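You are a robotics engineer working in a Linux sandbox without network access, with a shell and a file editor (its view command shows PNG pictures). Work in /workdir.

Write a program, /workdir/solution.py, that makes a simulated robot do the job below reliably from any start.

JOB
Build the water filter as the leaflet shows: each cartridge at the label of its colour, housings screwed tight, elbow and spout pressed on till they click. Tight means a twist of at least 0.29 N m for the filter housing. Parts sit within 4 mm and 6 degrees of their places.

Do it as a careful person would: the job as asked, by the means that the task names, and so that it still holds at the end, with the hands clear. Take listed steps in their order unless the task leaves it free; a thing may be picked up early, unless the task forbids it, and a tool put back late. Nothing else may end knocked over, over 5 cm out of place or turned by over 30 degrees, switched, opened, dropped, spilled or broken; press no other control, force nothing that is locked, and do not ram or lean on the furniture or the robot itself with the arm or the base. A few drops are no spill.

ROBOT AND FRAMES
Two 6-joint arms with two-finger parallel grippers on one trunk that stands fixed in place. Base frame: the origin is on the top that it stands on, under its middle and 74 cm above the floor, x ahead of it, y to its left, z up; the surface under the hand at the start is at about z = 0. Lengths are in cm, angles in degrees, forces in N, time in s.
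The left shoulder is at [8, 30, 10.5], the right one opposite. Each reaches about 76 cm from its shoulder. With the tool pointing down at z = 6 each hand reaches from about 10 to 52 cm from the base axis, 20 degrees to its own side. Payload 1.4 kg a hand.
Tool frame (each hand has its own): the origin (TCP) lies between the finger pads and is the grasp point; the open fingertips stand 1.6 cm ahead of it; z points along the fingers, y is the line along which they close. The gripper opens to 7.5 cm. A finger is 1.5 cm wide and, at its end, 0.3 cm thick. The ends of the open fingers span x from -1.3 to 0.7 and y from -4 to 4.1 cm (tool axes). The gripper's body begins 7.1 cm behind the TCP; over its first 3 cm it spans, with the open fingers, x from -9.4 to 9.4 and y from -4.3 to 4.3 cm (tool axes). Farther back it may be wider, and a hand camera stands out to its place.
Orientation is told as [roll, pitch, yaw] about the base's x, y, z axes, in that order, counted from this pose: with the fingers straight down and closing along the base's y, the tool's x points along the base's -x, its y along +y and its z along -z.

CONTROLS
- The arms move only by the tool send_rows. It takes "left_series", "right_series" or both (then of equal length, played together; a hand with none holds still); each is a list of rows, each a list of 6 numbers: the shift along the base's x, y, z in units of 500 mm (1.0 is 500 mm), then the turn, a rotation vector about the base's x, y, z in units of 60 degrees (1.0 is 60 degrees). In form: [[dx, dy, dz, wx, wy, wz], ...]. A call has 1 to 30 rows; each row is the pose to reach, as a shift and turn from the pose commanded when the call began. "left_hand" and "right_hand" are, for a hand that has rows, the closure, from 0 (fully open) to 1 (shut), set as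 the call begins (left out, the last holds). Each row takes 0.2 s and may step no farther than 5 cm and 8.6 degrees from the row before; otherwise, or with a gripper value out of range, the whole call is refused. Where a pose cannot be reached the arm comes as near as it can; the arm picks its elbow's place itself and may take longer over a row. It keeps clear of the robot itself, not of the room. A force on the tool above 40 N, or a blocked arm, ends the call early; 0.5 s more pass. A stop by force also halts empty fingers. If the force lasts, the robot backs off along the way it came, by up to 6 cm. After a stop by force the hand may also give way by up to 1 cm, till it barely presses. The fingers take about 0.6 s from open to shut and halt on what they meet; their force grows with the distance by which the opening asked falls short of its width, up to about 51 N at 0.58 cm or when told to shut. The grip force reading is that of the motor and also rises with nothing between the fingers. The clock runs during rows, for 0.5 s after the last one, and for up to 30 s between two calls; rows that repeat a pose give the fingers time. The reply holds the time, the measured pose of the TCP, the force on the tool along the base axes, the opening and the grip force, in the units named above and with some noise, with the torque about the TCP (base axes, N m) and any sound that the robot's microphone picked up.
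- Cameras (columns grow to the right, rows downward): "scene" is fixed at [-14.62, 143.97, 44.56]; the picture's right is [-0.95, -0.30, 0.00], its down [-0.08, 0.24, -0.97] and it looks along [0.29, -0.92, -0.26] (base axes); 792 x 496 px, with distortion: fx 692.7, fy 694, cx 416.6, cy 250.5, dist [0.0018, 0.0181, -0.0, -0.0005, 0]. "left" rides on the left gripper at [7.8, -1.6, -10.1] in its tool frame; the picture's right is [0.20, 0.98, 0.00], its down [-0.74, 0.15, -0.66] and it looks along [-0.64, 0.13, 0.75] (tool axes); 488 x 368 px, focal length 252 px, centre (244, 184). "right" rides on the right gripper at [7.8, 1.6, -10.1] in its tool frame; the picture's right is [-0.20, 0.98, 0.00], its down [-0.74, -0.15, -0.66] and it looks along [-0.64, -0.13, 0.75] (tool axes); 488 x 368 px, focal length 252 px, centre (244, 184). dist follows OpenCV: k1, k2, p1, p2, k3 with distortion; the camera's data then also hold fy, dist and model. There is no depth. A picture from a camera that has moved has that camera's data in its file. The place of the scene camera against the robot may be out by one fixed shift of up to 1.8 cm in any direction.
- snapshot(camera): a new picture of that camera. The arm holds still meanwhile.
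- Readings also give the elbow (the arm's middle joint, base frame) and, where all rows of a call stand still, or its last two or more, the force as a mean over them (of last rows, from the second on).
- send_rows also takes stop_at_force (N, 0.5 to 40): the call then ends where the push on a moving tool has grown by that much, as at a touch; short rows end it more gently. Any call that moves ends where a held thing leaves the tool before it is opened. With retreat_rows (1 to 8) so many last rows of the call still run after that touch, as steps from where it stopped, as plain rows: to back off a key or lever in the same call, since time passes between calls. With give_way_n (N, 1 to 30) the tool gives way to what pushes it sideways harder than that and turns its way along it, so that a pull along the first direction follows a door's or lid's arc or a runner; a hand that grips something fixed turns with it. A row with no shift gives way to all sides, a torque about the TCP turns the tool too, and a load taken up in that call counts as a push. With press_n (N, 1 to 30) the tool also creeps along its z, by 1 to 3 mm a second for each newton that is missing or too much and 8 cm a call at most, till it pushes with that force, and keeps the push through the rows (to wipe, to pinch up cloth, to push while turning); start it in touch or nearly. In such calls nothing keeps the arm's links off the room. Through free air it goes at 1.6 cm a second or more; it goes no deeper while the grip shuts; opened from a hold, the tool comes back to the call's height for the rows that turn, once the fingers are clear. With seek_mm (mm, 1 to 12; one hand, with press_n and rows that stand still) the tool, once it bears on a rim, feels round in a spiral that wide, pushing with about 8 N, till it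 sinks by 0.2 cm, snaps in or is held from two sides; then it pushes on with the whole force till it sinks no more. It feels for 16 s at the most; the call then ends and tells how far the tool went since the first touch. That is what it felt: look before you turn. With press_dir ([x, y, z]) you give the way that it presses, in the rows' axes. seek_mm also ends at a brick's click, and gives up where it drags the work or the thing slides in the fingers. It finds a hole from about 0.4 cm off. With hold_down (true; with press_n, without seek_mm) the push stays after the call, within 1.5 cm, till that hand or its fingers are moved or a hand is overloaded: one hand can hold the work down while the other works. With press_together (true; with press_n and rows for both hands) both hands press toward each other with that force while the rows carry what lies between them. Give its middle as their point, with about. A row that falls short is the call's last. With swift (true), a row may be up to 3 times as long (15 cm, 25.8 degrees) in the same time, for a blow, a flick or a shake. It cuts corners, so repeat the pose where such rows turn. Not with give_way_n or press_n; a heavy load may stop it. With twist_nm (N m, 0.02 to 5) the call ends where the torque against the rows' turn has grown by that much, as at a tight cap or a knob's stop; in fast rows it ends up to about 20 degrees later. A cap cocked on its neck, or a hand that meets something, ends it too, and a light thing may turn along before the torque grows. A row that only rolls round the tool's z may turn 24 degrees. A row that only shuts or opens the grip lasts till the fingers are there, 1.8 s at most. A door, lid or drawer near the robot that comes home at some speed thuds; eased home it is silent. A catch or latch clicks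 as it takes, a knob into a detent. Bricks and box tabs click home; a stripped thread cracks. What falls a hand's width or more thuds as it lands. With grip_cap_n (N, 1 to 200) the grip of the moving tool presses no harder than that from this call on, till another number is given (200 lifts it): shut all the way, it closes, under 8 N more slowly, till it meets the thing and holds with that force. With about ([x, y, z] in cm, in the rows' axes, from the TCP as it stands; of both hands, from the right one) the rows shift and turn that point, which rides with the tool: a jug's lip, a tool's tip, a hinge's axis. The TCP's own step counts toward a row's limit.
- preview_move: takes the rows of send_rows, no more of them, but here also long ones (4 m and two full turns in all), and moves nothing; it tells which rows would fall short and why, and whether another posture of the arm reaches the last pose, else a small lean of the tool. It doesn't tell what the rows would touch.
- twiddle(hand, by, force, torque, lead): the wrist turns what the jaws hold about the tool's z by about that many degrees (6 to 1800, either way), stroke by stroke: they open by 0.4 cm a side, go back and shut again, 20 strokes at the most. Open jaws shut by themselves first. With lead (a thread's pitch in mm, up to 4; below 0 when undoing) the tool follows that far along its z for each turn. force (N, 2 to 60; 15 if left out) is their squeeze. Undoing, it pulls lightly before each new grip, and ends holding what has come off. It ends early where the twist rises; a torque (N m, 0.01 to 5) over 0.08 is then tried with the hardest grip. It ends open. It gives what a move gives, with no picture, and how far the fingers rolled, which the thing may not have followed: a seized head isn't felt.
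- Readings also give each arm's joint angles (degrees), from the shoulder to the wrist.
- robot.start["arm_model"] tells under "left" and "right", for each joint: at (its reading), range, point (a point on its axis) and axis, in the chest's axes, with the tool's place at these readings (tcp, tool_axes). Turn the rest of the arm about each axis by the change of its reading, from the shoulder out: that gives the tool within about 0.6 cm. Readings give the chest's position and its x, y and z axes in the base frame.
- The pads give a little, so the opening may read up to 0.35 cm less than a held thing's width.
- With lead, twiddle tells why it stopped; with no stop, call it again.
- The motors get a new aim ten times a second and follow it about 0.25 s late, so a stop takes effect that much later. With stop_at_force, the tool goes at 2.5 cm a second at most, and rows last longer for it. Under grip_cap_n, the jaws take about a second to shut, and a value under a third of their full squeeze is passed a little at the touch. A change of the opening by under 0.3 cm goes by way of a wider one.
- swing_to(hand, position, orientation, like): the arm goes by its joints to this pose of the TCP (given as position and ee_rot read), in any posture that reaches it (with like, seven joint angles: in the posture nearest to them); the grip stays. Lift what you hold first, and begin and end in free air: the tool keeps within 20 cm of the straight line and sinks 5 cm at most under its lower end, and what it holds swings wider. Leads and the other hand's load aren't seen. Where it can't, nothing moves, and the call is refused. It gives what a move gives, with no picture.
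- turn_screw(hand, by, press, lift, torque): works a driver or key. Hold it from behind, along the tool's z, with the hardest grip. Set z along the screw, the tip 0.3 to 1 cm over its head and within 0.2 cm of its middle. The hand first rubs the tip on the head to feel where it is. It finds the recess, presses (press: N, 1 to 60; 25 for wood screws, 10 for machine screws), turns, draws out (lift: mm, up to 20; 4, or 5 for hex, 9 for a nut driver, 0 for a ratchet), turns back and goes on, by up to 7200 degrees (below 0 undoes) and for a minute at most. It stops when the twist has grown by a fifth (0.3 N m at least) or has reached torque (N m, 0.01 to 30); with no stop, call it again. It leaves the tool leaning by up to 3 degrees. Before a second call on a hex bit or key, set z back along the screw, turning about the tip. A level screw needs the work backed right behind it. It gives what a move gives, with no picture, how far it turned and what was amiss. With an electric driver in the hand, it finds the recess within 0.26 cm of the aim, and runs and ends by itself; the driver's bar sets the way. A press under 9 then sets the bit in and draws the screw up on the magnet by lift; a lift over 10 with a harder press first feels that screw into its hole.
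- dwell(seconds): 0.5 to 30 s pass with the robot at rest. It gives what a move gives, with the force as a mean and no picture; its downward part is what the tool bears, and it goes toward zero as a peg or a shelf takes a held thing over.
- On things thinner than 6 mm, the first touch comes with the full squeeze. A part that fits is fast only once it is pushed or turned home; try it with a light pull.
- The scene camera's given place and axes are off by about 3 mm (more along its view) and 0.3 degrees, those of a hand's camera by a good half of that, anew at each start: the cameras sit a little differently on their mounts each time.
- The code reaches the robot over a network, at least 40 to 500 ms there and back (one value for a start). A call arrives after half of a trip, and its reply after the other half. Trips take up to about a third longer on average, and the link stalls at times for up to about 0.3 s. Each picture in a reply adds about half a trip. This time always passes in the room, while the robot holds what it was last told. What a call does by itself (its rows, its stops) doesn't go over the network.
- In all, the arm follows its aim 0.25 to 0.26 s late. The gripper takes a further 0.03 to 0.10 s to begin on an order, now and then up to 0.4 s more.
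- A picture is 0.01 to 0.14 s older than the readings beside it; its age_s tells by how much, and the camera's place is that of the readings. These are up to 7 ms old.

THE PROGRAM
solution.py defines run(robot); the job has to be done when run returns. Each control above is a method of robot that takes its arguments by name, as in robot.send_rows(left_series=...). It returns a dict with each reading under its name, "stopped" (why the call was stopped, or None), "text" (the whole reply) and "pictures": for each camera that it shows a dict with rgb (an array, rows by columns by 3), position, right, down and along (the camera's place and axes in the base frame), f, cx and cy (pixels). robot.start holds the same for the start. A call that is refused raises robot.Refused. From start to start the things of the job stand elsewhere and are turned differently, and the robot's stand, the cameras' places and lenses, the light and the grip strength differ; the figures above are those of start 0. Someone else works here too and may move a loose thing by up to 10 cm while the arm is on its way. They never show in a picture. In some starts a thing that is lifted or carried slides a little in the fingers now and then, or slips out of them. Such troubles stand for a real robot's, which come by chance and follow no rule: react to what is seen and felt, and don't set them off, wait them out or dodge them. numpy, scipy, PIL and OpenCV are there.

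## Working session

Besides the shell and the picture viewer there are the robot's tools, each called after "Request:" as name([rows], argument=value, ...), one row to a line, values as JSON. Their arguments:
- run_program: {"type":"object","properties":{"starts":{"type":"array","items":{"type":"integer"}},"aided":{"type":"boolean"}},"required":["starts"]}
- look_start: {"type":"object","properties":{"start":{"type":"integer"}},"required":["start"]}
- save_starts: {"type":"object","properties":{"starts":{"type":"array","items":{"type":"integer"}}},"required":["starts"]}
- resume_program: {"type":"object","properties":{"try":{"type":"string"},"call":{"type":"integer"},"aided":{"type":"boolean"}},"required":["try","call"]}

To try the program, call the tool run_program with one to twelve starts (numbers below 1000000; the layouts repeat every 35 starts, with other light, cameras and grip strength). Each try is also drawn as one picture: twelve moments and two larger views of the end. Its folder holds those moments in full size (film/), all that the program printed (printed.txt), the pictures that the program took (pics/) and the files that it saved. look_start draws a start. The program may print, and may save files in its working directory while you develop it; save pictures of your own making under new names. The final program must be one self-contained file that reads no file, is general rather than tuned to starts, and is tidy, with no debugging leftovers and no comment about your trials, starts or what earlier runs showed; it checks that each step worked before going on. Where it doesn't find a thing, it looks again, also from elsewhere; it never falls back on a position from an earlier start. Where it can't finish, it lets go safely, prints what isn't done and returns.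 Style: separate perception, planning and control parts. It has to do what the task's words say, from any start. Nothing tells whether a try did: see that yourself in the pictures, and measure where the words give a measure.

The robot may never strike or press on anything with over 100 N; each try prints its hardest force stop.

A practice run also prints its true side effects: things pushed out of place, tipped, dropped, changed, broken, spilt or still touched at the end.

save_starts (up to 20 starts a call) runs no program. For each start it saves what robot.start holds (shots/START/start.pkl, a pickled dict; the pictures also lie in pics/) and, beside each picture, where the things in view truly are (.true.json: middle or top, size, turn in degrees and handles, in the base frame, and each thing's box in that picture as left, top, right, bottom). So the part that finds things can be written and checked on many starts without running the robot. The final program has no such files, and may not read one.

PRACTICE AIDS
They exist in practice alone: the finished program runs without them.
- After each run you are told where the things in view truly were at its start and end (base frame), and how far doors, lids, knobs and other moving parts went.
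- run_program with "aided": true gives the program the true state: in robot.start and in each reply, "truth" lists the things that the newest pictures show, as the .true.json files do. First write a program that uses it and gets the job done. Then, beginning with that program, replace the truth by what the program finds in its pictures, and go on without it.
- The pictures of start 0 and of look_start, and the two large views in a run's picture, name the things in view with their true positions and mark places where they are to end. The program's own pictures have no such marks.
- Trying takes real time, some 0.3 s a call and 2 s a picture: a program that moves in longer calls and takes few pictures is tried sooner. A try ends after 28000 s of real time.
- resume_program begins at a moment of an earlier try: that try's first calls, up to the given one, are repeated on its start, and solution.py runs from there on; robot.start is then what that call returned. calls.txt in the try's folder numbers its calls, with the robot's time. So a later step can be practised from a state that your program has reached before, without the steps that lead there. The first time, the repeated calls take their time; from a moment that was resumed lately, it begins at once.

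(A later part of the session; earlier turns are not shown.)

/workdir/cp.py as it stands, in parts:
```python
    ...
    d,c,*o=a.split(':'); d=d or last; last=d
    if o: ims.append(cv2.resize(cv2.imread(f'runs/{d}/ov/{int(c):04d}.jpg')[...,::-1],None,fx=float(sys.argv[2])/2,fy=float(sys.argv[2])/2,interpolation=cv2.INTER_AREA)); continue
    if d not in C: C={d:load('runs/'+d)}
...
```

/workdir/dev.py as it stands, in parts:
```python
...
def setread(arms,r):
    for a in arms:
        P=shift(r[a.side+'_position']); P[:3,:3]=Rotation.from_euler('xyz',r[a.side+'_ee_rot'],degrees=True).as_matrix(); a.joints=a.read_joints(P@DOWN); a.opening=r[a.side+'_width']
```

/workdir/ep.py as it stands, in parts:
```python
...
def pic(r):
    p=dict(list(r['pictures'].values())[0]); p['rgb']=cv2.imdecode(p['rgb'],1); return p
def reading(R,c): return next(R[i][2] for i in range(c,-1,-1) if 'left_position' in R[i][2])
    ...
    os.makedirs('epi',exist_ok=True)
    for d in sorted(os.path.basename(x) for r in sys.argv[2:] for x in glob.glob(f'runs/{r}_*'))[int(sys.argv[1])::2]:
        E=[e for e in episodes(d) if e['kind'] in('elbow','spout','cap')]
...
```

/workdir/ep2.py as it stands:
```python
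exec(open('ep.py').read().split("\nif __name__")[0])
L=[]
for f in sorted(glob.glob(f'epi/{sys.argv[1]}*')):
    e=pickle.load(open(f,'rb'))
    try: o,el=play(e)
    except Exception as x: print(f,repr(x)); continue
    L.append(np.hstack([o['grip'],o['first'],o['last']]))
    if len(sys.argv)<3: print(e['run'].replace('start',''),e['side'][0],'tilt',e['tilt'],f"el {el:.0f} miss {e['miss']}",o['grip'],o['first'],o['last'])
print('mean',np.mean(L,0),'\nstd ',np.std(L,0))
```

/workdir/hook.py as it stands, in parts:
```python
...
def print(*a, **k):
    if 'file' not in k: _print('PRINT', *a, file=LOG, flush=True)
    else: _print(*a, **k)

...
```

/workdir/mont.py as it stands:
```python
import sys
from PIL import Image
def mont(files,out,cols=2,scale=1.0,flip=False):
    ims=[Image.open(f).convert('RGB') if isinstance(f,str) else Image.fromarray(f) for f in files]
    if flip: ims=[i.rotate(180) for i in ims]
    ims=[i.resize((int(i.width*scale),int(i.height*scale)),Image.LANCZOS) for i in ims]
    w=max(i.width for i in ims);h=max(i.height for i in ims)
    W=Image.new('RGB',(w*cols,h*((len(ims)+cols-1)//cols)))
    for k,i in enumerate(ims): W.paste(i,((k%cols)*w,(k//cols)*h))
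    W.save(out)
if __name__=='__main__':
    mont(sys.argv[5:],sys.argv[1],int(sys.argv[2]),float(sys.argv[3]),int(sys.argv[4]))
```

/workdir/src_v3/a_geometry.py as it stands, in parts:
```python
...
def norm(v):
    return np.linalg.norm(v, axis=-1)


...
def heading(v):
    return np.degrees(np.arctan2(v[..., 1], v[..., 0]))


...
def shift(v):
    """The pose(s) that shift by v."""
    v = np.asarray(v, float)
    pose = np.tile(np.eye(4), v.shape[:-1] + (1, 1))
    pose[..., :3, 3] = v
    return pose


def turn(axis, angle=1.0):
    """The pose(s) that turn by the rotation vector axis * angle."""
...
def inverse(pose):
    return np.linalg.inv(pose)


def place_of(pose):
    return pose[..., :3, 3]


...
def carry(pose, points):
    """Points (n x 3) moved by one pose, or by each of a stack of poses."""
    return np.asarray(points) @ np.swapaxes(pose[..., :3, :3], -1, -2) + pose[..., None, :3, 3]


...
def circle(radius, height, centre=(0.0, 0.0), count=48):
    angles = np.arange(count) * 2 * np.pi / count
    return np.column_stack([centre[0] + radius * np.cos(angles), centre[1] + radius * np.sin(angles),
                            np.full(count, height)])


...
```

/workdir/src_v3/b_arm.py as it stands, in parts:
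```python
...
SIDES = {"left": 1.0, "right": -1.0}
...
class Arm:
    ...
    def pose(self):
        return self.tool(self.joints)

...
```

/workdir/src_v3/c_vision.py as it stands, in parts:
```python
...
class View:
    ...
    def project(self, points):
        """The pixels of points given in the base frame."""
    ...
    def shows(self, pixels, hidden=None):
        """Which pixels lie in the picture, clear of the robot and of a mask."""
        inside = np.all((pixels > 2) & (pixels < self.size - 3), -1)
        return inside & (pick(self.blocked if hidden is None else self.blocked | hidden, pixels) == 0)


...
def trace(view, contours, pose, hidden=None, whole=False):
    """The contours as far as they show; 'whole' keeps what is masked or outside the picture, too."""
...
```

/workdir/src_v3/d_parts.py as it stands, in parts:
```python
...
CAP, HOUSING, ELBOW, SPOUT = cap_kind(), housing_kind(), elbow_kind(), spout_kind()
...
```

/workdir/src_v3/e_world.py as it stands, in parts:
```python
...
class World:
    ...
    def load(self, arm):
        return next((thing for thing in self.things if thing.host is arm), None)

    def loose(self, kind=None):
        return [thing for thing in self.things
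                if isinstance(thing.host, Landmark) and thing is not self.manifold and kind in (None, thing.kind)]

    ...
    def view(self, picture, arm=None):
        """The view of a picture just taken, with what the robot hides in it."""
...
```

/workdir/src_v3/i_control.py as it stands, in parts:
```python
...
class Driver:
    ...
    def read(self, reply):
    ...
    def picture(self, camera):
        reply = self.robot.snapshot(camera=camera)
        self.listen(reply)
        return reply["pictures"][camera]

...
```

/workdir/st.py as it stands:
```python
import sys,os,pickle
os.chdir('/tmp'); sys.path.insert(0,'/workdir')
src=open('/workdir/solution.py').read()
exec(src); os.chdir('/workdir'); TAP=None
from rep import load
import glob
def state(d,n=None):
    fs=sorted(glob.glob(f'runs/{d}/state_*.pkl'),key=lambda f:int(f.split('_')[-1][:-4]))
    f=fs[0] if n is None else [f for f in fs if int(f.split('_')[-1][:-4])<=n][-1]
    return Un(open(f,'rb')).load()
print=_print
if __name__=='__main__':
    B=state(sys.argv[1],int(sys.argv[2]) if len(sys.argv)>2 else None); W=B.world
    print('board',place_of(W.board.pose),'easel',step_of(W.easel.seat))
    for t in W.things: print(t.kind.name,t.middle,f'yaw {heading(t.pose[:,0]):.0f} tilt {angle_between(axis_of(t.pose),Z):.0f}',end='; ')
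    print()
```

```bash
cd /workdir; cat > cz.py <<'EOF'
"""cz.py cols x0 x1 y0 y1 run:call ... : crops of overlays (2x px, upright)"""
import sys,cv2; from mont import mont
x0,x1,y0,y1=map(int,sys.argv[2:6]); ims=[]
for a in sys.argv[6:]:
    d,c=a.split(':'); d=d or last; last=d
    im=cv2.imread(f'runs/{d}/ov/{int(c):04d}.jpg')[y0:y1,x0:x1,::-1].copy(); cv2.putText(im,c,(4,16),0,.5,(255,255,0),1); ims.append(im)
mont(ims,'v/a.png',int(sys.argv[1]))
EOF
python cz.py 7 400 580 220 736 018_start2:658 :664 :670 :675 018_start5:761 :766 :772; sed -n '/^class Planner/,/def detour/p' src/h_plan.py
```

```text
class Planner:
    def __init__(self, world):
        self.world = world
        self.rng = np.random.default_rng(0)
        self.mishaps = {arm: [] for arm in world.arms}  # postures in which something went wrong

    # ---- What is clear and in reach ----

    def obstacles(self, arm, ignore=(), alone=False):
        """All that an arm must keep off; 'alone' counts on the other arm to be parked."""
        solids = self.world.furniture()
        for thing in self.world.things:
            if thing not in ignore and thing.host is not arm:
                solids += thing.solids()
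        for other in self.world.arms:
            if other is not arm:
                joints = PARKED if alone else other.joints
                solids += other.solids(joints) + [block([-9.4, -6, -9], [1, 6, 1.6]).moved(other.tool(joints))]
        return solids

    def hand_balls(self, arm, opening):
        """The gripper and what it holds."""
        load = self.world.load(arm)
        clouds = [solid.moved(load.seat).cloud()[::3] for solid in load.kind.solids] if load else []
        return np.vstack([gripper_balls(opening)] + [np.insert(cloud, 3, 0.2, 1) for cloud in clouds])

    def gaps(self, arm, joints, hand, solids, far=3.0):
        """For each posture and each ball of the arm: its distance from the nearest solid or guarded zone."""
        centres, radii = arm.balls(joints, hand)
        guarded = ball_gaps(*arm.balls(joints, hand, 0 * arm.errors), guarded_solids(arm, self.world.arms), far)
        guarded[:, 0] = arm.camera_gap(joints)
        return np.minimum(ball_gaps(centres, radii, solids, far), guarded), radii

    def room(self, arm, joints, hand, solids):
        """How far each posture keeps from all solids; minus infinity if it is out of reach."""
        return np.where(arm.slack(joints) > -3, self.gaps(arm, joints, hand, solids)[0].min(1), -np.inf)

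    def posture_costs(self, arm, tools, hand, solids):
        """The cost of each series of tool poses (series x poses); infinite if one is out of reach or not clear."""
        costs = np.full(len(tools), np.inf)
        able = np.flatnonzero(arm.slack(arm.reach(tools[:, 0])) > 0)
        if len(able):
            joints = arm.reach(tools[able])
            fine = (arm.slack(joints).min(1) > 0) & (self.gaps(arm, joints[:, 0], hand, solids, 0.1)[0].min(1) > 0)
            able, joints = able[fine], joints[fine]
        if len(able):
            gaps, radii = self.gaps(arm, joints.reshape(-1, 6), hand, solids)
            gaps = gaps.reshape(len(able), -1, len(radii)).min(1)
            tight = np.clip(1 - gaps / (0.3 + 0.5 * radii), 0, 1)[:, radii > 0.5].max(1)
            yaw, _, elbow, _, lean, roll = joints[:, 0].T
            stretch = np.maximum(0, 60 - elbow) / 20 + (roll / 110) ** 2 + (lean / 60) ** 2 + (yaw / 100) ** 6
            strain = np.maximum(0, 1 - arm.slack(joints).min(1) / 3)
            unlucky = sum(np.exp(-(joint_distance(joints[:, 0], other) / 35) ** 2) for other in self.mishaps[arm])
            costs[able] = np.where(gaps.min(1) > 0, 3 * tight + stretch + strain + 3 * unlucky, np.inf)
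        return costs

    def holds(self, thing, pose, ignore=(), rise=LIFT, leaving=True):
        grasps, poses = GRASPS[thing.kind], alike(thing.kind, pose)
        tools = np.array([ways(shift(Z * grasp.drop * leaving) @ poses @ grasp.pose, grasp.standoff, rise)
                          for grasp in grasps])
        squeezed = 1 if leaving or self.world.over_manifold(thing.middle) else thing.kind.squeezed
        slant = np.abs(tools[:, :, 0, 2, 1])
        costs = np.full((len(self.world.arms), *slant.shape), np.inf)
        for arm, own in zip(self.world.arms, costs):
            solids = self.obstacles(arm, (thing, *ignore), alone=True)
            for width, opening in {(grasp.width, grasp.opening) for grasp in grasps}:
                chosen = np.array([[grasp.width == width] for grasp in grasps]) & (slant < 0.55)
                if chosen.any():
                    hand = np.vstack([gripper_balls(opening), gripper_balls(width * squeezed)])
                    own[chosen] = self.posture_costs(arm, tools[chosen], hand, solids) + 4 * slant[chosen]
        return Holds(costs.min(2), poses[costs.argmin(2)])

    # ---- Which thing goes where next, and by which grasp ----

    def link(self, thing, source, target, step=None):
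        """The best move between two holds."""
        grasps = GRASPS[thing.kind]
        costs = source.costs + target.costs + [grasp.cost if grasp.exact or not step else np.inf for grasp in grasps]
        a, g = np.unravel_index(costs.argmin(), costs.shape)
        return Move(thing, self.world.arms[a], grasps[g], source.poses[a, g], target.poses[a, g], costs[a, g], step)

    def shun(self, move):
        """From now on prefer other grasps to that of a move that went wrong."""
        pose = move.target if move.thing.host is move.arm else move.source
        self.mishaps[move.arm].append(move.arm.reach(pose @ move.grasp.pose))

    def at_source(self, thing, ignore=()):
        return self.holds(thing, thing.pose, ignore, leaving=False)

    def at_seat(self, thing, step, ignore=()):
        return self.holds(thing, self.world.manifold.pose @ step.seat, ignore, step.entry + HOVER)

    def next_move(self, steps):
        """A move that brings one of these steps nearer: straight to the seat, by a detour, or by making room."""
        pairs = [(thing, step) for step in steps for thing in self.world.loose(step.kind)]
        stray = next((thing for thing, _ in pairs if self.world.over_manifold(thing.middle)), None)
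        if stray:
            pairs = [pair for pair in pairs if pair[0] is stray]
            steps = sorted(steps, key=lambda step: norm(place_of(self.world.manifold.pose @ step.seat) - stray.middle))
        sources = {thing: self.at_source(thing) for thing in dict(pairs)}
        for step in steps:
            things = [thing for thing in sources if thing.kind is step.kind]
            seat = things and self.at_seat(things[0], step)
            move = cheapest(self.link(thing, sources[thing], seat, step) for thing in things)
            if move:
                return move
        for plan, (thing, step) in itertools.product((self.detour, self.clearing), pairs):
            move = plan(thing, step)
            if move:
                return move
        return None

    def free_spots(self, thing, radius, count, keep_off=()):
        """Places on even ground, clear of other things and in easy reach, where a thing can be put down."""
        world = self.world
        points = np.vstack([thing.middle * [1, 1, 0], grid(np.arange(14, 52, 2), np.arange(-64, 65, 2), [0])])
        ground = world.floor(points[:, None] + lathe([(radius + 1, 0), (radius / 2, 0)]))
        points[:, 2] = ground[:, 0]
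        solids = [solid for other in world.things if other is not thing for solid in other.solids()]
        room = np.min([solid.distance(points + 2 * Z) for solid in (*solids, *world.fixtures(), *keep_off)], 0) - radius
        ranges = np.sort([norm((points - arm.base)[:, :2]) for arm in world.arms], 0)
        costs = np.maximum(9 - room, 0) + np.abs(ranges[0] - 30) / 4 + ranges[1] / 15 + norm(points - thing.middle) / 20
        costs[(room < 2.5) | (np.ptp(ground, axis=1) > 0)] = np.inf
        spots = []
        while len(spots) < count and np.isfinite(costs.min()):
            spots.append(points[costs.argmin()])
            costs[norm(points - spots[-1]) < 9] = np.inf
        return spots

    def stops(self, thing, keep_off=()):
        """Batches of poses in which a thing could be put down on its way, the simplest first."""
        kind = thing.kind
        for spot in self.free_spots(thing, kind.radius, 8, keep_off):
            yield shift(spot) @ turn(Z, [0] if kind.round else np.arange(0, 360, 30))
        if lying(thing.pose):
            laid = shift(-thing.middle * [1, 1, 0] - Z * self.world.floor(thing.middle)) @ thing.pose
            for spot in self.free_spots(thing, kind.height / 2, 4, keep_off):
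                yield shift(spot) @ turn(Z, np.arange(0, 180 if kind in CARTRIDGES else 360, 30)) @ laid

    def detour(self, thing, step, ignore=()):
```

View /workdir/v/a.png

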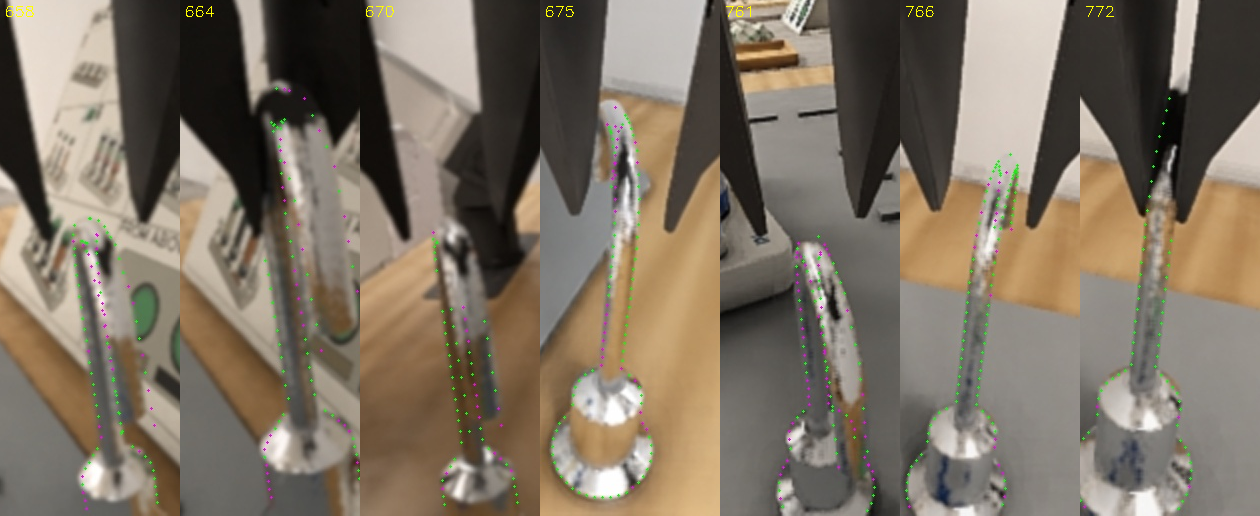

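```bash
cd /workdir; n=$(grep -n "MOVE spout" runs/018_start13/log.txt | head -1 | cut -d: -f1); W=125 ./ll 018_start13 $n 1133 | grep -v "fit housing\|mem \|fit c\|fit elbow\|fit seal"
```

```text
MOVE spout right tilt 25 cost 5.2 [44.74 -1.89 7.06] -> [14.17 -7.36 3.98] OUT
#595 t1235 l n25 [28.7,30.25,56.45] F [-1.4,-1.5,0.5] w 3.47 0.1 
#596 t1239 r n16 {right_hand: 0.67} [39.54,-2.24,22.81] F [0.9,0.0,2.0] w 2.35 0.1 
#597s fit spout sup 0.67 n 65 moved [ 0.05 -0.08 0. ] turn 0.8 tilt 0.5 err [ 0.25 -0.01 -0.04] ttilt 0 [0.7,13.4]
#598 t1242 r n10 [43.11,-1.49,14.13] F [-4.9,-2.3,-1.3] w 2.35 0.0 
#599s fit spout sup 0.75 n 73 moved [ 0.13 -0.18 0.05] turn 1.2 tilt 0.6 err [ 0.31 -0.13 -0. ] ttilt 0 [0.7,13.4]
#600 t1244 r n4 [44.21,-1.33,12.4] F [-1.7,-0.9,0.6] w 2.35 0.1 
#601 t1246 r n3 [44.55,-1.34,11.64] F [-2.8,-1.0,-0.4] w 2.35 0.1 
#602 t1247 r n2 [44.51,-1.16,11.59] F [0.7,2.1,0.4] w 2.35 0.1 
#603 t1249 r n3 {grip_cap_n: 200,right_hand: 1.0} [44.57,-1.23,11.57] F [-2.7,-2.1,0.2] w 0.0 44.4 
#604 t1250 r n2 {right_hand: 1.0} [44.57,-1.23,11.57] F [-2.1,-2.4,-1.3] w 0.0 44.5 
PRINT Trying again: the fingers have missed the spout.
#605 t1252 r n3 {right_hand: 0.67} [44.59,-1.19,11.6] F [0.0,-0.8,0.2] w 2.4 0.0 
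#606 t1253 r n4 [43.25,-1.48,14.26] F [1.4,1.3,-1.9] w 2.4 0.1 
=== ADVANCE spout 1 call 606 cpu 41
MOVE spout right tilt 56 cost 6.3 [44.83 -2.09 7.1 ] -> [14.17 -7.36 3.98] OUT
#607 t1257 r n14 {right_hand: 0.67} [34.43,-3.73,19.27] F [1.6,0.3,-1.0] w 2.4 0.0 
#608s fit spout sup 0.67 n 57 moved [-0.08 0.07 0.19] turn 0.3 tilt 0.5 err [ 0.23 -0.02 0.13] ttilt 0 [0.7,13.4]
#609 t1260 r n9 [41.7,-1.96,14.5] F [-1.2,-2.0,-1.0] w 2.4 0.0 
#610s fit spout sup 0.63 n 49 moved [-0.96 -0.22 0.2 ] turn 1.3 tilt 0.3 err [-0.73 -0.33 0.18] ttilt 0 [0.7,13.4]
#611 t1263 r n4 [42.55,-1.79,13.5] F [-0.3,0.9,2.3] w 2.4 0.0 
#612 t1264 r n3 [42.97,-1.63,12.85] F [-2.0,-1.6,0.0] w 2.4 0.0 
#613 t1266 r n3 {grip_cap_n: 200,right_hand: 1.0} [43.11,-1.76,12.89] F [-0.5,-0.5,0.0] w 0.73 58.2 
#614 t1267 r n2 {right_hand: 1.0} [43.11,-1.76,12.89] F [-1.0,-1.2,-0.2] w 0.73 57.6 
#615 t1269 r n5 [42.89,-2.03,14.43] F [0.7,-0.9,-3.1] w 0.7 57.6 
#616s fit spout sup 0.46 n 34 moved [-0.2 0.14 -0.02] turn 3.0 tilt 0.7 err [-1.5 -0.75 0.06] ttilt 5 [2.0,15.4]
#617 t1276 r n25 [15.62,-10.11,18.62] F [2.3,0.0,1.9] w 0.69 58.1 
#618s fit spout sup 0.49 n 38 moved [-0.19 -0.07 -0.1 ] turn 3.6 tilt 21.0
 fit manifold sup 0.94 n 55 moved [-0.29 0.01 -0.07] turn 0.2 tilt 4.1 err [-0.03 0.07 0.13] ttilt 5 [0.0,8.0]
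#619 t1279 r n8 [12.98,-7.75,18.69] F [1.9,0.9,0.6] w 0.69 57.6 
#620s fit spout sup 0.56 n 41 moved [-0.18 -0.28 -0. ] turn 6.9 tilt 2.1
 fit manifold sup 0.99 n 16 moved [ 0.02 -0.06 -0.05] turn 0.1 tilt 4.0 err [ 0.28 -0. 0.15] ttilt 5 [0.0,8.0]
#621 t1282 r n6 [12.99,-7.28,17.48] F [-1.6,-0.2,-3.9] w 0.69 57.8 
#622 t1283 r n2 [12.87,-7.29,17.68] F [0.7,0.9,-0.4] w 0.69 58.2 
#623s fit spout sup 0.68 n 50 moved [-0.7 0.33 -0.08] turn 4.6 tilt 2.7
 fit manifold sup 0.97 n 13 moved [-0.04 -0.05 -0.05] turn 0.1 tilt 4.0 err [0.21 0.01 0.15] ttilt 5 [0.0,8.0]
#624 t1285 r n5 [13.15,-7.99,17.22] F [-1.9,2.1,-1.8] w 0.69 57.7 
#625s fit spout sup 0.67 n 49 moved [-0.18 0.18 -0.13] turn 1.5 tilt 3.2
 fit manifold sup 0.97 n 13 moved [-0.01 -0.06 -0.06] turn 0.1 tilt 4.0 err [ 0.25 -0.01 0.14] ttilt 5 [0.0,8.0]
 rel before [-0.12 -0.13 1.81] [0. 0.]
#626 t1288 r n3 S15 [12.97,-7.95,17.07] F [1.4,-0.1,1.2] w 0.69 58.0 
#627 t1289 r n3 S15 [13.14,-7.61,16.98] F [-0.5,-0.3,2.6] w 0.68 58.0 
#628 t1291 r n3 [13.24,-7.61,17.49] F [-2.1,0.1,-2.4] w 0.68 58.1 
#629s fit spout sup 0.70 n 51 moved [-0.48 -0. -0.08] turn 2.8 tilt 2.5
 SLIDE spout False [-0.72 -0.29 1.98]
 rel before [-0.72 -0.29 1.98] [-0.14 -0.08]
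#630 t1293 r n4 [13.08,-8.18,17.55] F [1.1,0.6,-0.4] w 0.68 58.1 
#631 t1294 r n3 S15 [13.0,-8.32,17.08] F [0.5,0.7,1.9] w 0.68 58.1 
#632 t1296 r n3 S15 [13.07,-8.19,16.52] F [-0.3,-0.5,-2.6] w 0.01 44.6 stopped in row 3 (right hand): the held thing left the
#633 t1298 r n4 S15 [13.41,-8.01,15.73] F [-0.9,-0.3,1.6] w 0.01 44.3 
#634 t1299 r n3 S25 [13.35,-8.09,15.24] F [-0.2,0.7,1.9] w 0.01 44.6 
#635 t1301 r n4 S25 [13.41,-7.96,14.49] F [0.2,0.1,-0.3] w 0.01 44.8 
#636 t1302 r n4 S25 [13.5,-7.97,13.29] F [1.6,0.5,2.0] w 0.01 44.5 
#637 t1304 r n4 S25 [13.55,-7.88,12.32] F [0.7,0.1,-1.9] w 0.01 44.8 
#638 t1306 r n4 S25 [13.58,-7.86,11.41] F [1.6,-0.1,1.9] w 0.01 44.5 
#639 t1307 r n2 [13.67,-7.84,11.47] F [-0.8,0.8,-0.8] w 0.01 44.5 
#640 t1310 r n9 [13.87,-7.77,18.18] F [-1.9,-0.2,-2.6] w 0.01 44.4 
PRINT Trying again: the spout has slipped out.
#641 t1311 r n3 {right_hand: 0.67} [13.78,-7.8,18.25] F [0.0,0.2,-1.5] w 2.39 0.0 
#642 t1313 r n7 [14.86,-10.62,20.01] F [-0.8,1.8,-0.8] w 2.39 0.1 
=== ADVANCE spout 1 call 642 cpu 42
#643 t1317 r n13 {right_hand: 0.96} [19.13,-10.68,24.88] F [1.9,-0.3,-0.8] w 0.18 0.0 
#644s
#645 t1324 r n28 {right_hand: 0.96} [15.05,-3.58,25.69] F [-1.2,-1.3,-2.6] w 0.18 0.1 
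#646s
#647 t1328 r n10 {right_hand: 0.96} [7.72,-12.14,21.24] F [0.1,0.9,3.1] w 0.18 0.0 
#648s
#649 t1344 r n7 {right_hand: 0.96} [11.24,0.83,24.48] F [-0.3,-3.4,-4.6] w 0.18 0.1 
#650s
#651 t1350 r n24 {right_hand: 0.96} [16.96,-24.14,17.29] F [1.1,-0.4,2.8] w 0.18 0.1 
#652s
#653 t1376 r n19 [28.64,-30.02,56.58] F [-0.4,2.3,-3.1] w 0.18 0.1 
#654 t1382 l n27 {left_hand: 0.96} [27.35,7.07,24.1] F [-2.6,2.5,-3.7] w 0.33 0.0 
#655s
#656 t1387 l n16 {left_hand: 0.96} [8.45,12.85,22.49] F [0.2,-1.8,2.9] w 0.33 0.0 
#657s
#658 t1392 l n18 {left_hand: 0.96} [7.82,-15.71,23.15] F [-0.7,5.1,-4.7] w 0.33 0.0 
#659s
#660 t1427 l n25 [29.0,30.16,56.34] F [0.0,-1.8,1.1] w 0.33 0.0 
#661 t1433 r n26 {right_hand: 0.96} [6.68,-11.94,20.82] F [0.5,-0.1,-0.4] w 0.18 0.0 
#662s
#663 t1438 r n19 {right_hand: 0.96} [9.4,-12.79,21.27] F [0.4,-2.1,-1.5] w 0.18 0.0 
#664 t1442 r n18 {right_hand: 0.96} [13.51,0.03,24.39] F [0.7,-2.3,-3.2] w 0.18 0.0 
#665s
#666 t1477 r n15 [31.72,-9.88,37.05] F [0.5,-0.7,1.7] w 0.18 0.0 
#667 t1481 r n14 [28.75,-30.0,56.27] F [0.8,0.0,1.8] w 0.18 0.2 
#668 t1485 l n18 {left_hand: 0.96} [18.47,28.37,17.21] F [0.2,-1.0,2.6] w 0.33 0.1 
#669s
#670 t1489 l n9 {left_hand: 0.96} [32.66,37.69,23.04] F [-2.6,-2.5,-3.0] w 0.33 0.0 
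#671s
#672 t1491 l n7 {left_hand: 0.96} [20.5,29.69,19.42] F [0.2,0.0,1.4] w 0.33 0.1 
#673s
#674 t1496 l n16 {left_hand: 0.96} [14.01,37.66,20.46] F [0.4,-0.9,0.8] w 0.33 0.0 
#675 t1500 l n15 {left_hand: 0.96} [19.4,42.12,21.03] F [0.5,0.4,1.5] w 0.33 0.0 
#676s
#677 t1507 l n26 [28.53,29.99,56.62] F [0.4,-0.1,0.7] w 0.33 0.0 
#678 t1514 r n28 {right_hand: 0.96} [33.0,7.25,25.54] F [-1.7,-5.0,-3.2] w 0.18 0.1 
#679s
#680 t1518 r n14 {right_hand: 0.96} [37.01,-34.29,26.79] F [2.0,1.0,3.3] w 0.18 0.0 
#681s
#682 t1521 r n7 {right_hand: 0.96} [20.49,-40.59,21.06] F [-0.2,1.6,2.3] w 0.18 0.0 
#683s
#684 t1526 r n18 {right_hand: 0.96} [30.82,-34.72,23.71] F [-3.7,1.5,-5.6] w 0.18 0.0 
#685 t1530 r n18 {right_hand: 0.96} [52.15,-34.85,25.78] F [-6.0,3.5,-5.1] w 0.18 0.0 
#686s
#687 t1565 r n18 {right_hand: 0.96} [5.68,-12.01,21.06] F [0.1,-0.2,1.0] w 0.18 0.2 
WALL LIMIT
```

View /workdir/runs/018_start13/film.png

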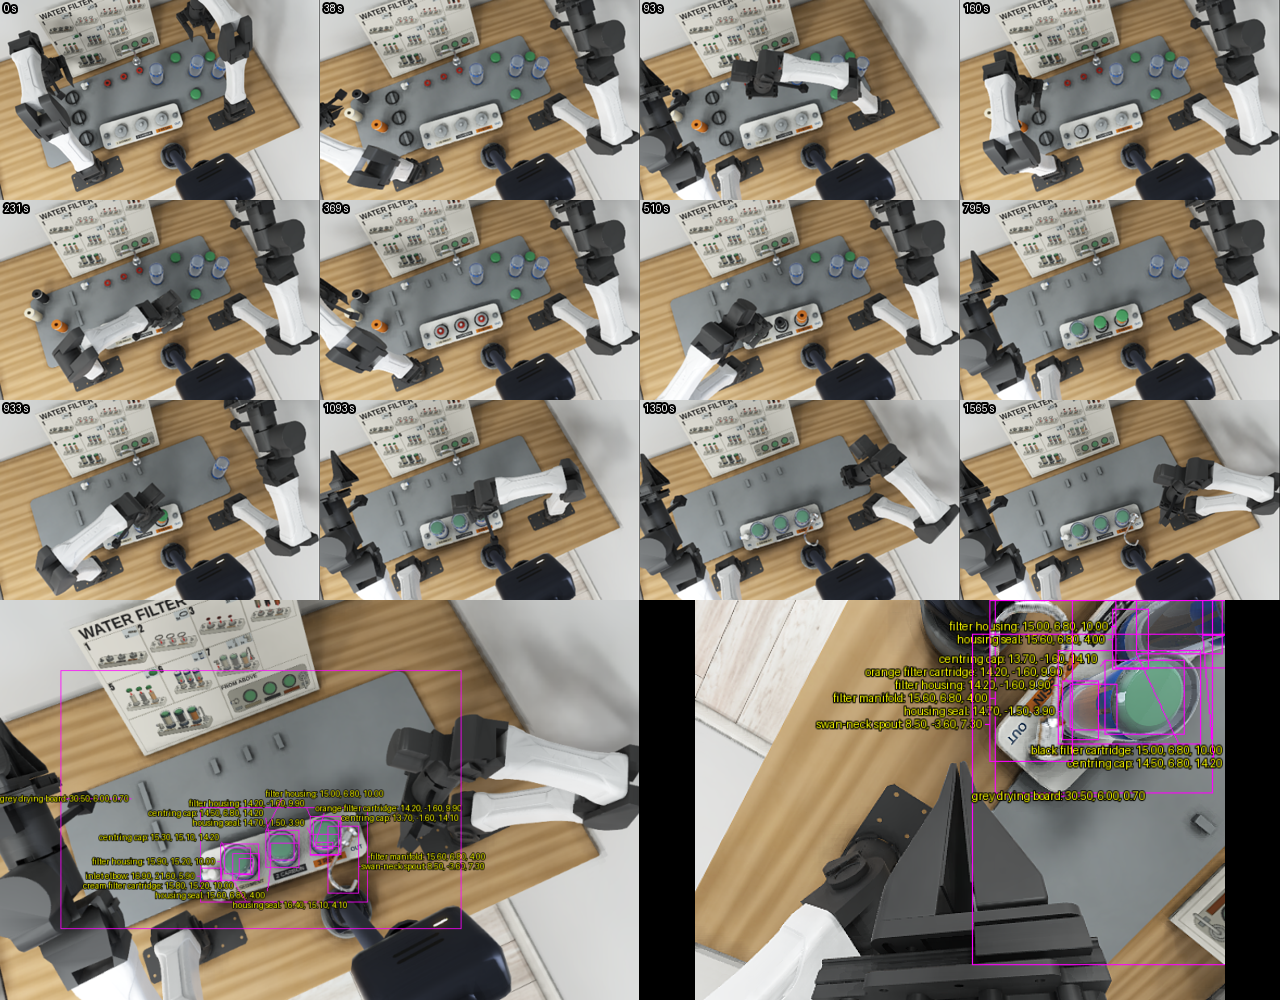

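```bash
cd /workdir; python cz.py 4 330 650 200 736 018_start13:599 :610 :616 :625; cat > q.py <<'EOF'
exec(open('ep.py').read().split("\nif __name__")[0])
d='018_start13'; R=load('runs/'+d); B=state(d,606); W=B.world; a=W.arms[1]
th=W.loose(SPOUT)[0]; print(place_of(th.pose),heading(th.pose[:,0]),[t for t in R[599][2]['truth'] if 'spout' in t['name']])
for c in (598,600,601,602,603):
    setread(W.arms,R[c][2]); s=inverse(a.pose)@th.pose
    print(c,place_of(a.pose),heading(-a.pose[:,0]),carry(s,np.array([[0,0,8.],[0,0,9.2],[0,-.43,10.82]])).ravel())
print(R[603][2]['text'][-300:])
EOF
python q.py
```

```text
[44.88 -2.14  0.75] 163.7192495306674 [{'name': 'swan-neck spout', 'centre': [45.1, 0.0, 7.1], 'size': [3.8, 7.9, 12.7], 'yaw': 172.0, 'tilt': 0, 'foot_top_z': [0.7, 13.4]}]
598 [43.15 -2.37 13.04] 13.499388285036176 [ 0.29 -0.07  4.6  -0.21 -0.07  3.52 -1.09  0.31  2.14]
600 [44.25 -2.23 11.29] 13.683205479520275 [ 0.55  0.02  2.55  0.04  0.02  1.46 -0.83  0.41  0.08]
601 [44.59 -2.25 10.53] 13.675635357996386 [ 0.52  0.12  1.72  0.01  0.12  0.64 -0.86  0.5  -0.74]
602 [44.56 -2.08 10.47] 14.181377389882863 [ 0.51 -0.05  1.67 -0.   -0.05  0.58 -0.88  0.32 -0.79]
603 [44.61 -2.14 10.46] 14.080616457508896 [ 0.53  0.03  1.64  0.03  0.03  0.55 -0.85  0.4  -0.83]
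width: 0.0
right_gripper_force: 44.4
right_joint angles: [37.9, 30.8, 0.0, 69.1, 53.4, 100.5, 28.7]
right_elbow: [18.48, -20.37, 33.16]
right joints allow a turn about the tool's z of: [90.0, -150.0]
chest position: [0.02, -0.01, 10.51]
chest axes: [[1.0, 0.0, 0.0], [0.0, 1.0, 0.0], [0.0, 0.0, 1.0]]
```

View /workdir/v/a.png

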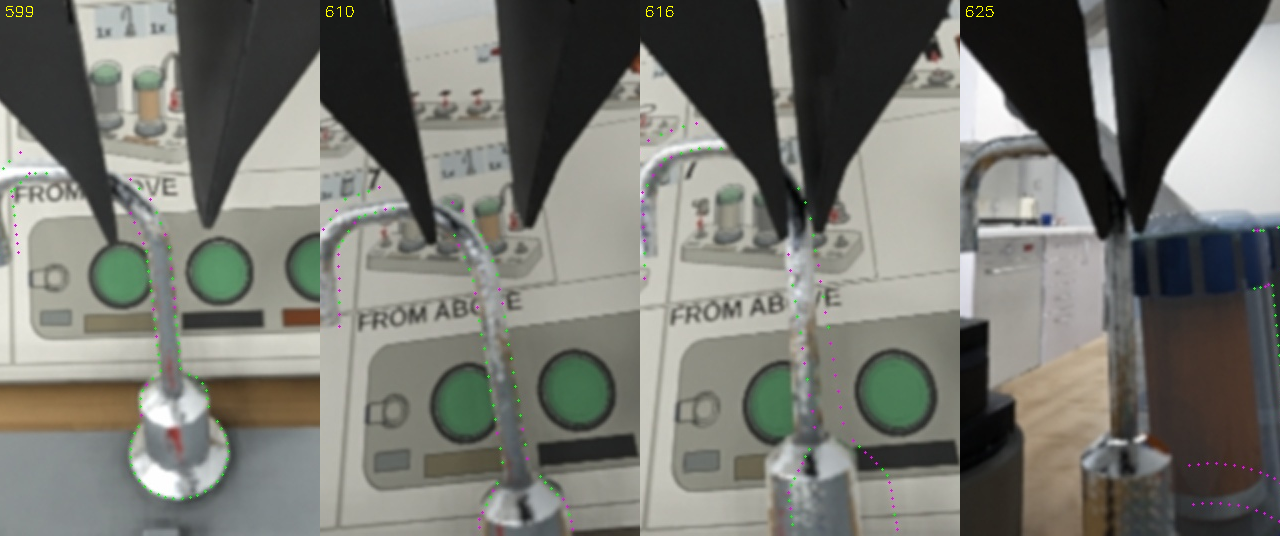

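```bash
cd /workdir; cat > q.py <<'EOF'
exec(open('ep.py').read().split("\nif __name__")[0])
from mont import mont
d='018_start13'; R=load('runs/'+d); ims=[]
for n in (60,594,606):
    B=state(d,n); W=B.world; a=W.arms[1]; print(n,a.errors)
    for c in (603,613): setread(W.arms,R[c][2]); print('   ',place_of(a.pose))
B=state(d,594); W=B.world; a=W.arms[1]
for c in (597,599,608,610,616):
    setread(W.arms,reading(R,c)); v=W.view(pic(R[c][2]),a); t=[t for t in R[c][2]['truth'] if 'spout' in t['name']][0]; print(c,t)
    if c==616: break
    P=shift(t['centre'])@turn(Z,t['yaw'])@shift([0,2.05,-6.35])
    tr=trace(v,SPOUT.contours,P,None); U=v.project(carry(P,tr.points)); m=U.mean(0); s=440/np.ptp(U,axis=0).max()
    im=cv2.warpAffine(v.rgb.clip(0,255).astype(np.uint8),np.array([[-s,0,170+s*m[0]],[0,-s,250+s*m[1]]]),(340,540),flags=cv2.INTER_CUBIC)
    for u in U: cv2.circle(im,tuple(np.round([170,250]-s*(u-m)).astype(int).tolist()),1,(0,255,0),-1)
    ims.append(im)
mont(ims,'v/a.png',4)
EOF
python q.py
```

```text
60 [ 1.25  0.41 -0.66 -0.31 -1.04 -0.   -0.32  0.49  0.13  3.06  1.2  -6.78  0.07 -0.02  0.18  0.12 -0.01 -0.4   0.03 -0.22 -0.07]
    [44.57 -2.13 10.48]
    [43.38 -2.52 11.13]
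594 [ 1.27  0.36 -0.66 -0.3  -1.09 -0.   -0.29  0.57 -0.45  3.2   1.15 -6.74  0.06  0.1  -0.01  0.08  0.01 -0.37  0.11 -0.19 -0.07]
    [44.61 -2.15 10.47]
    [43.43 -2.53 11.12]
606 [ 1.27  0.36 -0.67 -0.29 -1.07 -0.   -0.28  0.57 -0.49  3.21  1.15 -6.73  0.06  0.1  -0.03  0.08  0.01 -0.38  0.1  -0.19 -0.07]
    [44.61 -2.14 10.46]
    [43.43 -2.52 11.11]
597 {'name': 'swan-neck spout', 'centre': [45.1, 0.0, 7.1], 'size': [3.8, 7.9, 12.7], 'yaw': 172.0, 'tilt': 0, 'foot_top_z': [0.7, 13.4]}
599 {'name': 'swan-neck spout', 'centre': [45.1, 0.0, 7.1], 'size': [3.8, 7.9, 12.7], 'yaw': 172.0, 'tilt': 0, 'foot_top_z': [0.7, 13.4]}
608 {'name': 'swan-neck spout', 'centre': [45.1, 0.0, 7.1], 'size': [3.8, 7.9, 12.7], 'yaw': 174.0, 'tilt': 0, 'foot_top_z': [0.7, 13.4]}
610 {'name': 'swan-neck spout', 'centre': [45.1, 0.0, 7.1], 'size': [3.8, 7.9, 12.7], 'yaw': 174.0, 'tilt': 0, 'foot_top_z': [0.7, 13.4]}
616 {'name': 'swan-neck spout', 'centre': [45.3, 0.0, 8.7], 'size': [3.8, 7.9, 12.7], 'yaw': 165.0, 'tilt': 5, 'foot_top_z': [2.0, 15.4]}
```

View /workdir/v/a.png

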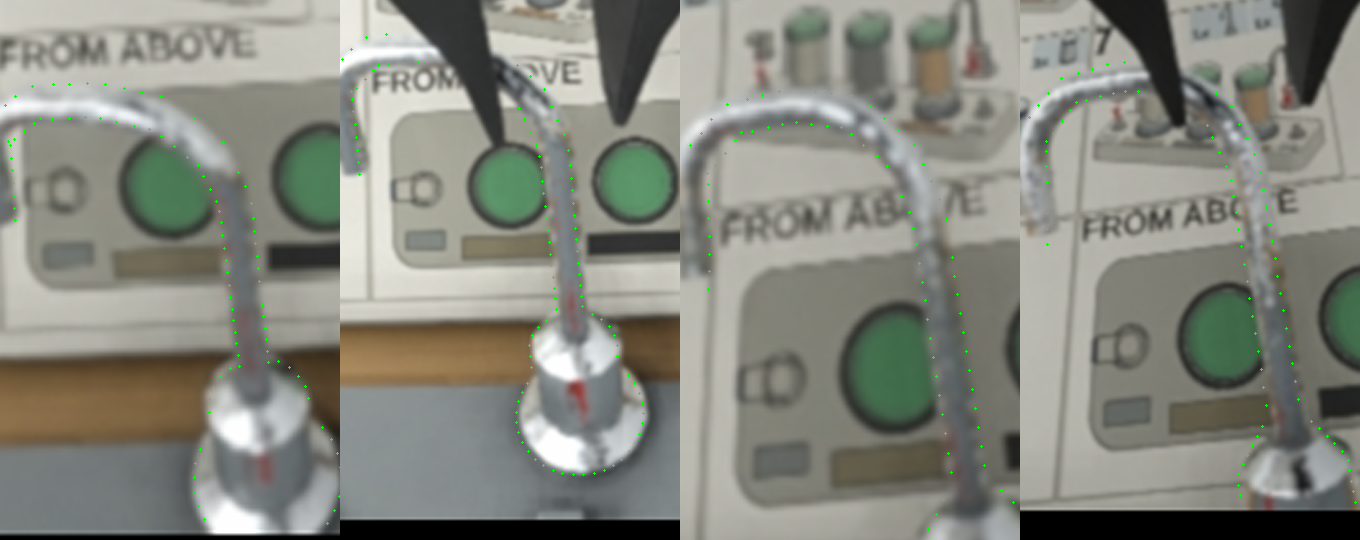

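```bash
cd /workdir; cat > gather.py <<'EOF'
"""gather calibrated views of resting spout/elbow with truth -> views_KIND.pkl"""
exec(open('ep.py').read().split("\nif __name__")[0])
out={'spout':[],'elbow':[]}
for d in sorted(os.path.basename(x) for r in ('015','016','018') for x in glob.glob(f'runs/{r}_*')):
    if not glob.glob(f'runs/{d}/state_*'): continue
    R=load('runs/'+d); W=state(d,10000).world
    for c in range(1,len(R)):
        if R[c][0]!='snapshot' or R[c][1]['camera']=='scene': continue
        a=W.arms[SIDES.index(R[c][1]['camera'])]; setread(W.arms,reading(R,c))
        for t in R[c][2].get('truth',[]):
            k=t['name'].split()[-1]
            if k in out and t['tilt']==0 and t['foot_top_z'][0]<.8 and norm(t['centre']-place_of(a.pose@a.mount))<27:
                v=W.view(pic(R[c][2]),a)
                if v.shows(v.project(np.array(t['centre']))): out[k].append((d,c,a.side,a.errors.copy(),reading(R,c),R[c][2],t))
for k,L in out.items(): pickle.dump(L,open(f'views_{k}.pkl','wb')); print(k,len(L))
EOF
python gather.py; sed -n '1,/^def fit_body/p' src/c_vision.py | sed -n '/^class View/,$p'
```

```text
class View:
    """A picture with the model of its camera; a hand's picture keeps the arm's readings."""

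    def __init__(self, picture, arm=None):
        self.rgb = cv2.GaussianBlur(np.asarray(picture["rgb"], np.float32), (0, 0), 0.6)
        self.focal = np.array([picture["f"], picture.get("fy", picture["f"])])
        self.centre = np.array([picture["cx"], picture["cy"]]) - 0.5
        self.lens = picture.get("dist")
        self.size = np.array(self.rgb.shape[1::-1])
        self.pose = frame(picture["right"], picture["down"], picture["along"], picture["position"])
        self.blocked = np.zeros(self.rgb.shape[:2], np.uint8)
        self.arm = arm
        self.joints = arm and arm.joints
        self.refresh()

    def refresh(self):
        """Take on what is now known of the arm's errors."""
        if self.arm:
            self.pose = self.arm.tool(self.joints) @ self.arm.mount

    @cached_property
    def smooth(self):
        return cv2.GaussianBlur(self.rgb, (0, 0), 2)

    @property
    def eye(self):
        return place_of(self.pose)

    def depth(self, points):
        return (points - self.eye) @ axis_of(self.pose)

    def project(self, points):
        """The pixels of points given in the base frame."""
        local = (points - self.eye) @ self.pose[:3, :3]
        flat = np.clip(local[..., :2] / np.maximum(local[..., 2:], 0.05), -40, 40)
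        if self.lens is not None:
            square = np.minimum(np.sum(flat ** 2, -1, keepdims=True), 1.5)
            k1, k2, p1, p2, k3 = self.lens
            flat = (flat * (1 + square * (k1 + square * (k2 + square * k3)))
                    + 2 * flat * (flat @ [p2, p1])[..., None] + square * [p2, p1])
        return flat * self.focal + self.centre

    def cover(self, clouds, margin=0):
        """The mask of what convex clouds of points (base frame) cover, grown by a margin in pixels."""
        mask = np.zeros(self.rgb.shape[:2], np.uint8)
        for cloud in clouds:
            cloud = cloud[self.depth(cloud) > 0.5]
            if len(cloud) > 2:
                hull = cv2.convexHull(np.round(self.project(cloud)).astype(np.int32))
                cv2.fillConvexPoly(mask, hull, 1)
                if margin:
                    cv2.polylines(mask, [hull], True, 1, 2 * margin)
        return mask

    def shows(self, pixels, hidden=None):
        """Which pixels lie in the picture, clear of the robot and of a mask."""
        inside = np.all((pixels > 2) & (pixels < self.size - 3), -1)
        return inside & (pick(self.blocked if hidden is None else self.blocked | hidden, pixels) == 0)


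def pick(image, pixels):
    """The values of the nearest pixels."""
    columns = np.clip(np.round(pixels[..., 0]), 0, image.shape[1] - 1).astype(int)
    rows = np.clip(np.round(pixels[..., 1]), 0, image.shape[0] - 1).astype(int)
    return image[rows, columns]


# What a surface has more of than its surroundings, as weights of red, green and blue.
LIGHTER = np.array([0.2, 0.3, 0.5])
DARKER = np.array([-0.4, -0.4, -0.2])
REDDER = np.array([0.7, -0.7, 0.0])
GREENER = np.array([-0.8, 1.1, -0.3])
BLUER = np.array([-0.8, -0.2, 1.0])
YELLOWER = np.array([0.7, 0.3, -1.0])


@dataclass
class Silhouette:
    """The outline of a convex cloud of points. Without a contrast, any change of colour counts."""
    cloud: np.ndarray
    contrast: np.ndarray = None
    weight: float = 1.0
    behind: tuple = ()

    def sample(self, view, pose):
        """Points on the contour (body frame) and their outward normals in the picture."""
        cloud = self.cloud[view.depth(carry(pose, self.cloud)) > 2.0]
        if len(cloud) < 3:
            return np.zeros((0, 3)), np.zeros((0, 2))
        pixels = view.project(carry(pose, cloud))
        order = cv2.convexHull(pixels.astype(np.float32), returnPoints=False)[:, 0]
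        order = np.append(order, order[0])
        sides = np.diff(pixels[order], axis=0)
        length = np.append(0, np.cumsum(np.minimum(norm(sides), 200.0)))
        count = int(np.clip(length[-1] / 4, 32, 400))
        along = np.interp((np.arange(count) + 0.5) / count * length[-1], length, np.arange(len(order)))
        index = np.minimum(along.astype(int), len(sides) - 1)
        points = cloud[order[index]] + (along - index)[:, None] * (cloud[order[index + 1]] - cloud[order[index]])
        return points, unit(sides[index, ::-1] * [1, -1])


@dataclass
class Border:
    """The border of a flat face, running anticlockwise as seen from above."""
    line: np.ndarray
    contrast: np.ndarray = None
    weight: float = 1.0
    behind: tuple = ()

    def sample(self, view, pose):
        pixels = view.project(carry(pose, self.line))
        ahead = view.depth(carry(pose, self.line)) > 3.0
        return self.line[ahead], unit(np.gradient(pixels, axis=0)[ahead, ::-1] * [-1, 1])


@dataclass
class Tube:
    """Both outlines of a round tube along a curve."""
    curve: np.ndarray
    radius: float
    contrast: np.ndarray = None
    weight: float = 1.0
    behind: tuple = ()

    def sample(self, view, pose):
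        sight = self.curve - carry(inverse(pose), [view.eye])
        out = self.radius * unit(np.cross(np.gradient(self.curve, axis=0), sight))
        middles, points = np.vstack([self.curve, self.curve]), np.vstack([self.curve + out, self.curve - out])
        return points, unit(view.project(carry(pose, points)) - view.project(carry(pose, middles)))


@dataclass
class Squeezed:
    """The contour of a soft body that is pressed to a share of its width along y."""
    contour: Tube
    share: float
    contrast: np.ndarray = None
    weight: float = 1.0
    behind: tuple = ()

    def sample(self, view, pose):
        points, out = self.contour.sample(view, pose * [1, self.share, 1, 1])
        points = points * [1, self.share, 1]
        normals = unit(np.gradient(view.project(carry(pose, points)), axis=0)[:, ::-1] * [1, -1])
        return points, normals * np.sign(np.sum(normals * out, 1))[:, None]


@dataclass
class Placed:
    """A contour that is given in a frame of its own."""
    contour: object
    place: np.ndarray
    contrast: np.ndarray = None
    weight: float = 1.0
    behind: tuple = ()

    def sample(self, view, pose):
        points, normals = self.contour.sample(view, pose @ self.place)
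        return carry(self.place, points), normals


@dataclass
class Rim:
    """A circle on a round body where the colour changes, as far as its surface faces the camera."""
    radius: float
    height: float
    out: tuple
    facing: tuple
    contrast: np.ndarray = None
    weight: float = 1.0
    behind: tuple = ()

    def sample(self, view, pose):
        """'out' (away from the coloured side) and 'facing' are given as (radial, axial) directions."""
        points, radial = circle(self.radius, self.height), circle(1.0, 0.0)
        sight = unit(carry(inverse(pose), [view.eye]) - points)
        seen = np.sum(sight * unit(self.facing[0] * radial + self.facing[1] * Z), 1) > 0.15
        pixels = view.project(carry(pose, points))
        normals = unit((np.roll(pixels, -1, 0) - np.roll(pixels, 1, 0))[:, ::-1] * [1, -1])
        out = view.project(carry(pose, points + 0.1 * (self.out[0] * radial + self.out[1] * Z))) - pixels
        return points[seen], (normals * np.sign(np.sum(normals * out, 1))[:, None])[seen]


@dataclass
class Trace:
    """The visible contour points of a body in one view, and the edges found for them."""
    points: np.ndarray
    normals: np.ndarray
    contrasts: np.ndarray
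    weights: np.ndarray
    edges: np.ndarray = None
    strengths: np.ndarray = None
    glare: np.ndarray = None  # where the picture is too bright to show an edge

    def gaps(self, view, pose):
        """How far, in pixels, each contour point lies outside its edge."""
        return np.sum((view.project(carry(pose, self.points)) - self.edges) * self.normals, -1)


def trace(view, contours, pose, hidden=None, whole=False):
    """The contours as far as they show; 'whole' keeps what is masked or outside the picture, too."""
    columns = []
    for contour in contours:
        points, normals = contour.sample(view, pose)
        pixels = view.project(carry(pose, points))
        seen = view.shows(pixels, hidden) | whole
        if contour.behind and seen.any():
            seen &= pick(view.cover([carry(pose, cloud) for cloud in contour.behind], 1), pixels) == 0
        contrast = np.zeros(3) if contour.contrast is None else contour.contrast
        columns.append((points[seen], normals[seen], np.tile(contrast, (seen.sum(), 1)),
                        np.full(seen.sum(), contour.weight)))
    return Trace(*map(np.concatenate, zip(*columns)))


def edge_response(change, contrasts):
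    """How much a change of colour from outside to inside looks like the expected edge."""
    signed = np.sum(change * contrasts, -1)
    return np.where(contrasts.any(-1), np.maximum(signed, 0), 0.6 * norm(change))


def find_edges(view, outline, pose, reach):
    """Look along each normal, up to 'reach' pixels, for the best edge."""
    offsets = np.arange(-reach - 2, reach + 2.1, 0.5)
    pixels = view.project(carry(pose, outline.points))
    probes = (pixels[:, None] + offsets[:, None] * outline.normals[:, None]).astype(np.float32)
    colours = cv2.remap(view.rgb, probes, None, cv2.INTER_CUBIC, borderMode=cv2.BORDER_REPLICATE)
    response = edge_response(colours[:, :-4] - colours[:, 4:], outline.contrasts[:, None])
    before, middle, after, offsets = response[:, :-2], response[:, 1:-1], response[:, 2:], offsets[3:-3]
    merit = middle / (middle + 25) * np.exp(-0.5 * (offsets / reach) ** 2) * ((middle >= before) & (middle > after))
    best = np.arange(len(pixels)), merit.argmax(1)
    bend = np.maximum(2 * middle[best] - before[best] - after[best], 1e-6)
    found = offsets[best[1]] + np.clip(0.25 * (after[best] - before[best]) / bend, -0.25, 0.25)
    outline.edges = pixels + found[:, None] * outline.normals
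    outline.strengths = np.clip((middle[best] - 3) / 9, 0, 1) * (merit[best] > 0)
    outline.glare = pick(view.rgb, pixels).min(1) > 238


def rank_poses(view, contours, pose, candidates, hidden=None, blur=2.0, whole=False):
    """How well the contours, as seen at 'pose', match the picture's edges at each candidate pose."""
    outline = trace(view, contours, pose, hidden, whole)
    keep = slice(None, None, len(outline.points) // 160 + 1)
    normals, weights = outline.normals[keep], outline.weights[keep]
    smooth = view.smooth if blur == 2 else cv2.GaussianBlur(view.rgb, (0, 0), blur)
    pixels = view.project(carry(candidates, outline.points[keep]))
    change = pick(smooth, pixels - blur * normals) - pick(smooth, pixels + blur * normals)
    response = edge_response(change, outline.contrasts[keep]) * view.shows(pixels, hidden)
    return response / (response + 25) @ weights / max(weights.sum(), 1.0)


@dataclass
class Fit:
    pose: np.ndarray
    support: float  # the share of the visible contour that lies on an edge
    count: float  # the number of such contour points
    information: np.ndarray  # what the pictures tell of a step of the body, in its own frame
    traces: list

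    @property
    def witnesses(self):
        """The number of views that bear the fit out, each by itself."""
        hits = [outline.strengths * (np.abs(outline.gaps(view, self.pose)) < 1.5) for view, outline in self.traces]
        return sum(hit.sum() > 10 and hit.mean() > 0.35 for hit in hits)


EDGE_NOISE = 0.8  # pixels
EDGE_SWELL = 0.4  # blur and shade move all of a body's edges out or in by about so many pixels


def tether(pose, spread):
    """The stiffness that keeps a body within 'spread' of a pose: three shifts and three turns of its parent frame."""
    axes = np.kron(np.eye(2), pose[:3, :3])
    return axes.T @ np.diag(np.asarray(spread, float) ** -2) @ axes


def fit_body(views, contours, pose, stiffness, hidden=None, start=None, reaches=(6, 4, 3, 2, 2)):Traceback (most recent call last):
  File "/workdir/gather.py", line 9, in <module>
    a=W.arms[SIDES.index(R[c][1]['camera'])]; setread(W.arms,reading(R,c))
             ^^^^^^^^^^^
AttributeError: 'dict' object has no attribute 'index'
```

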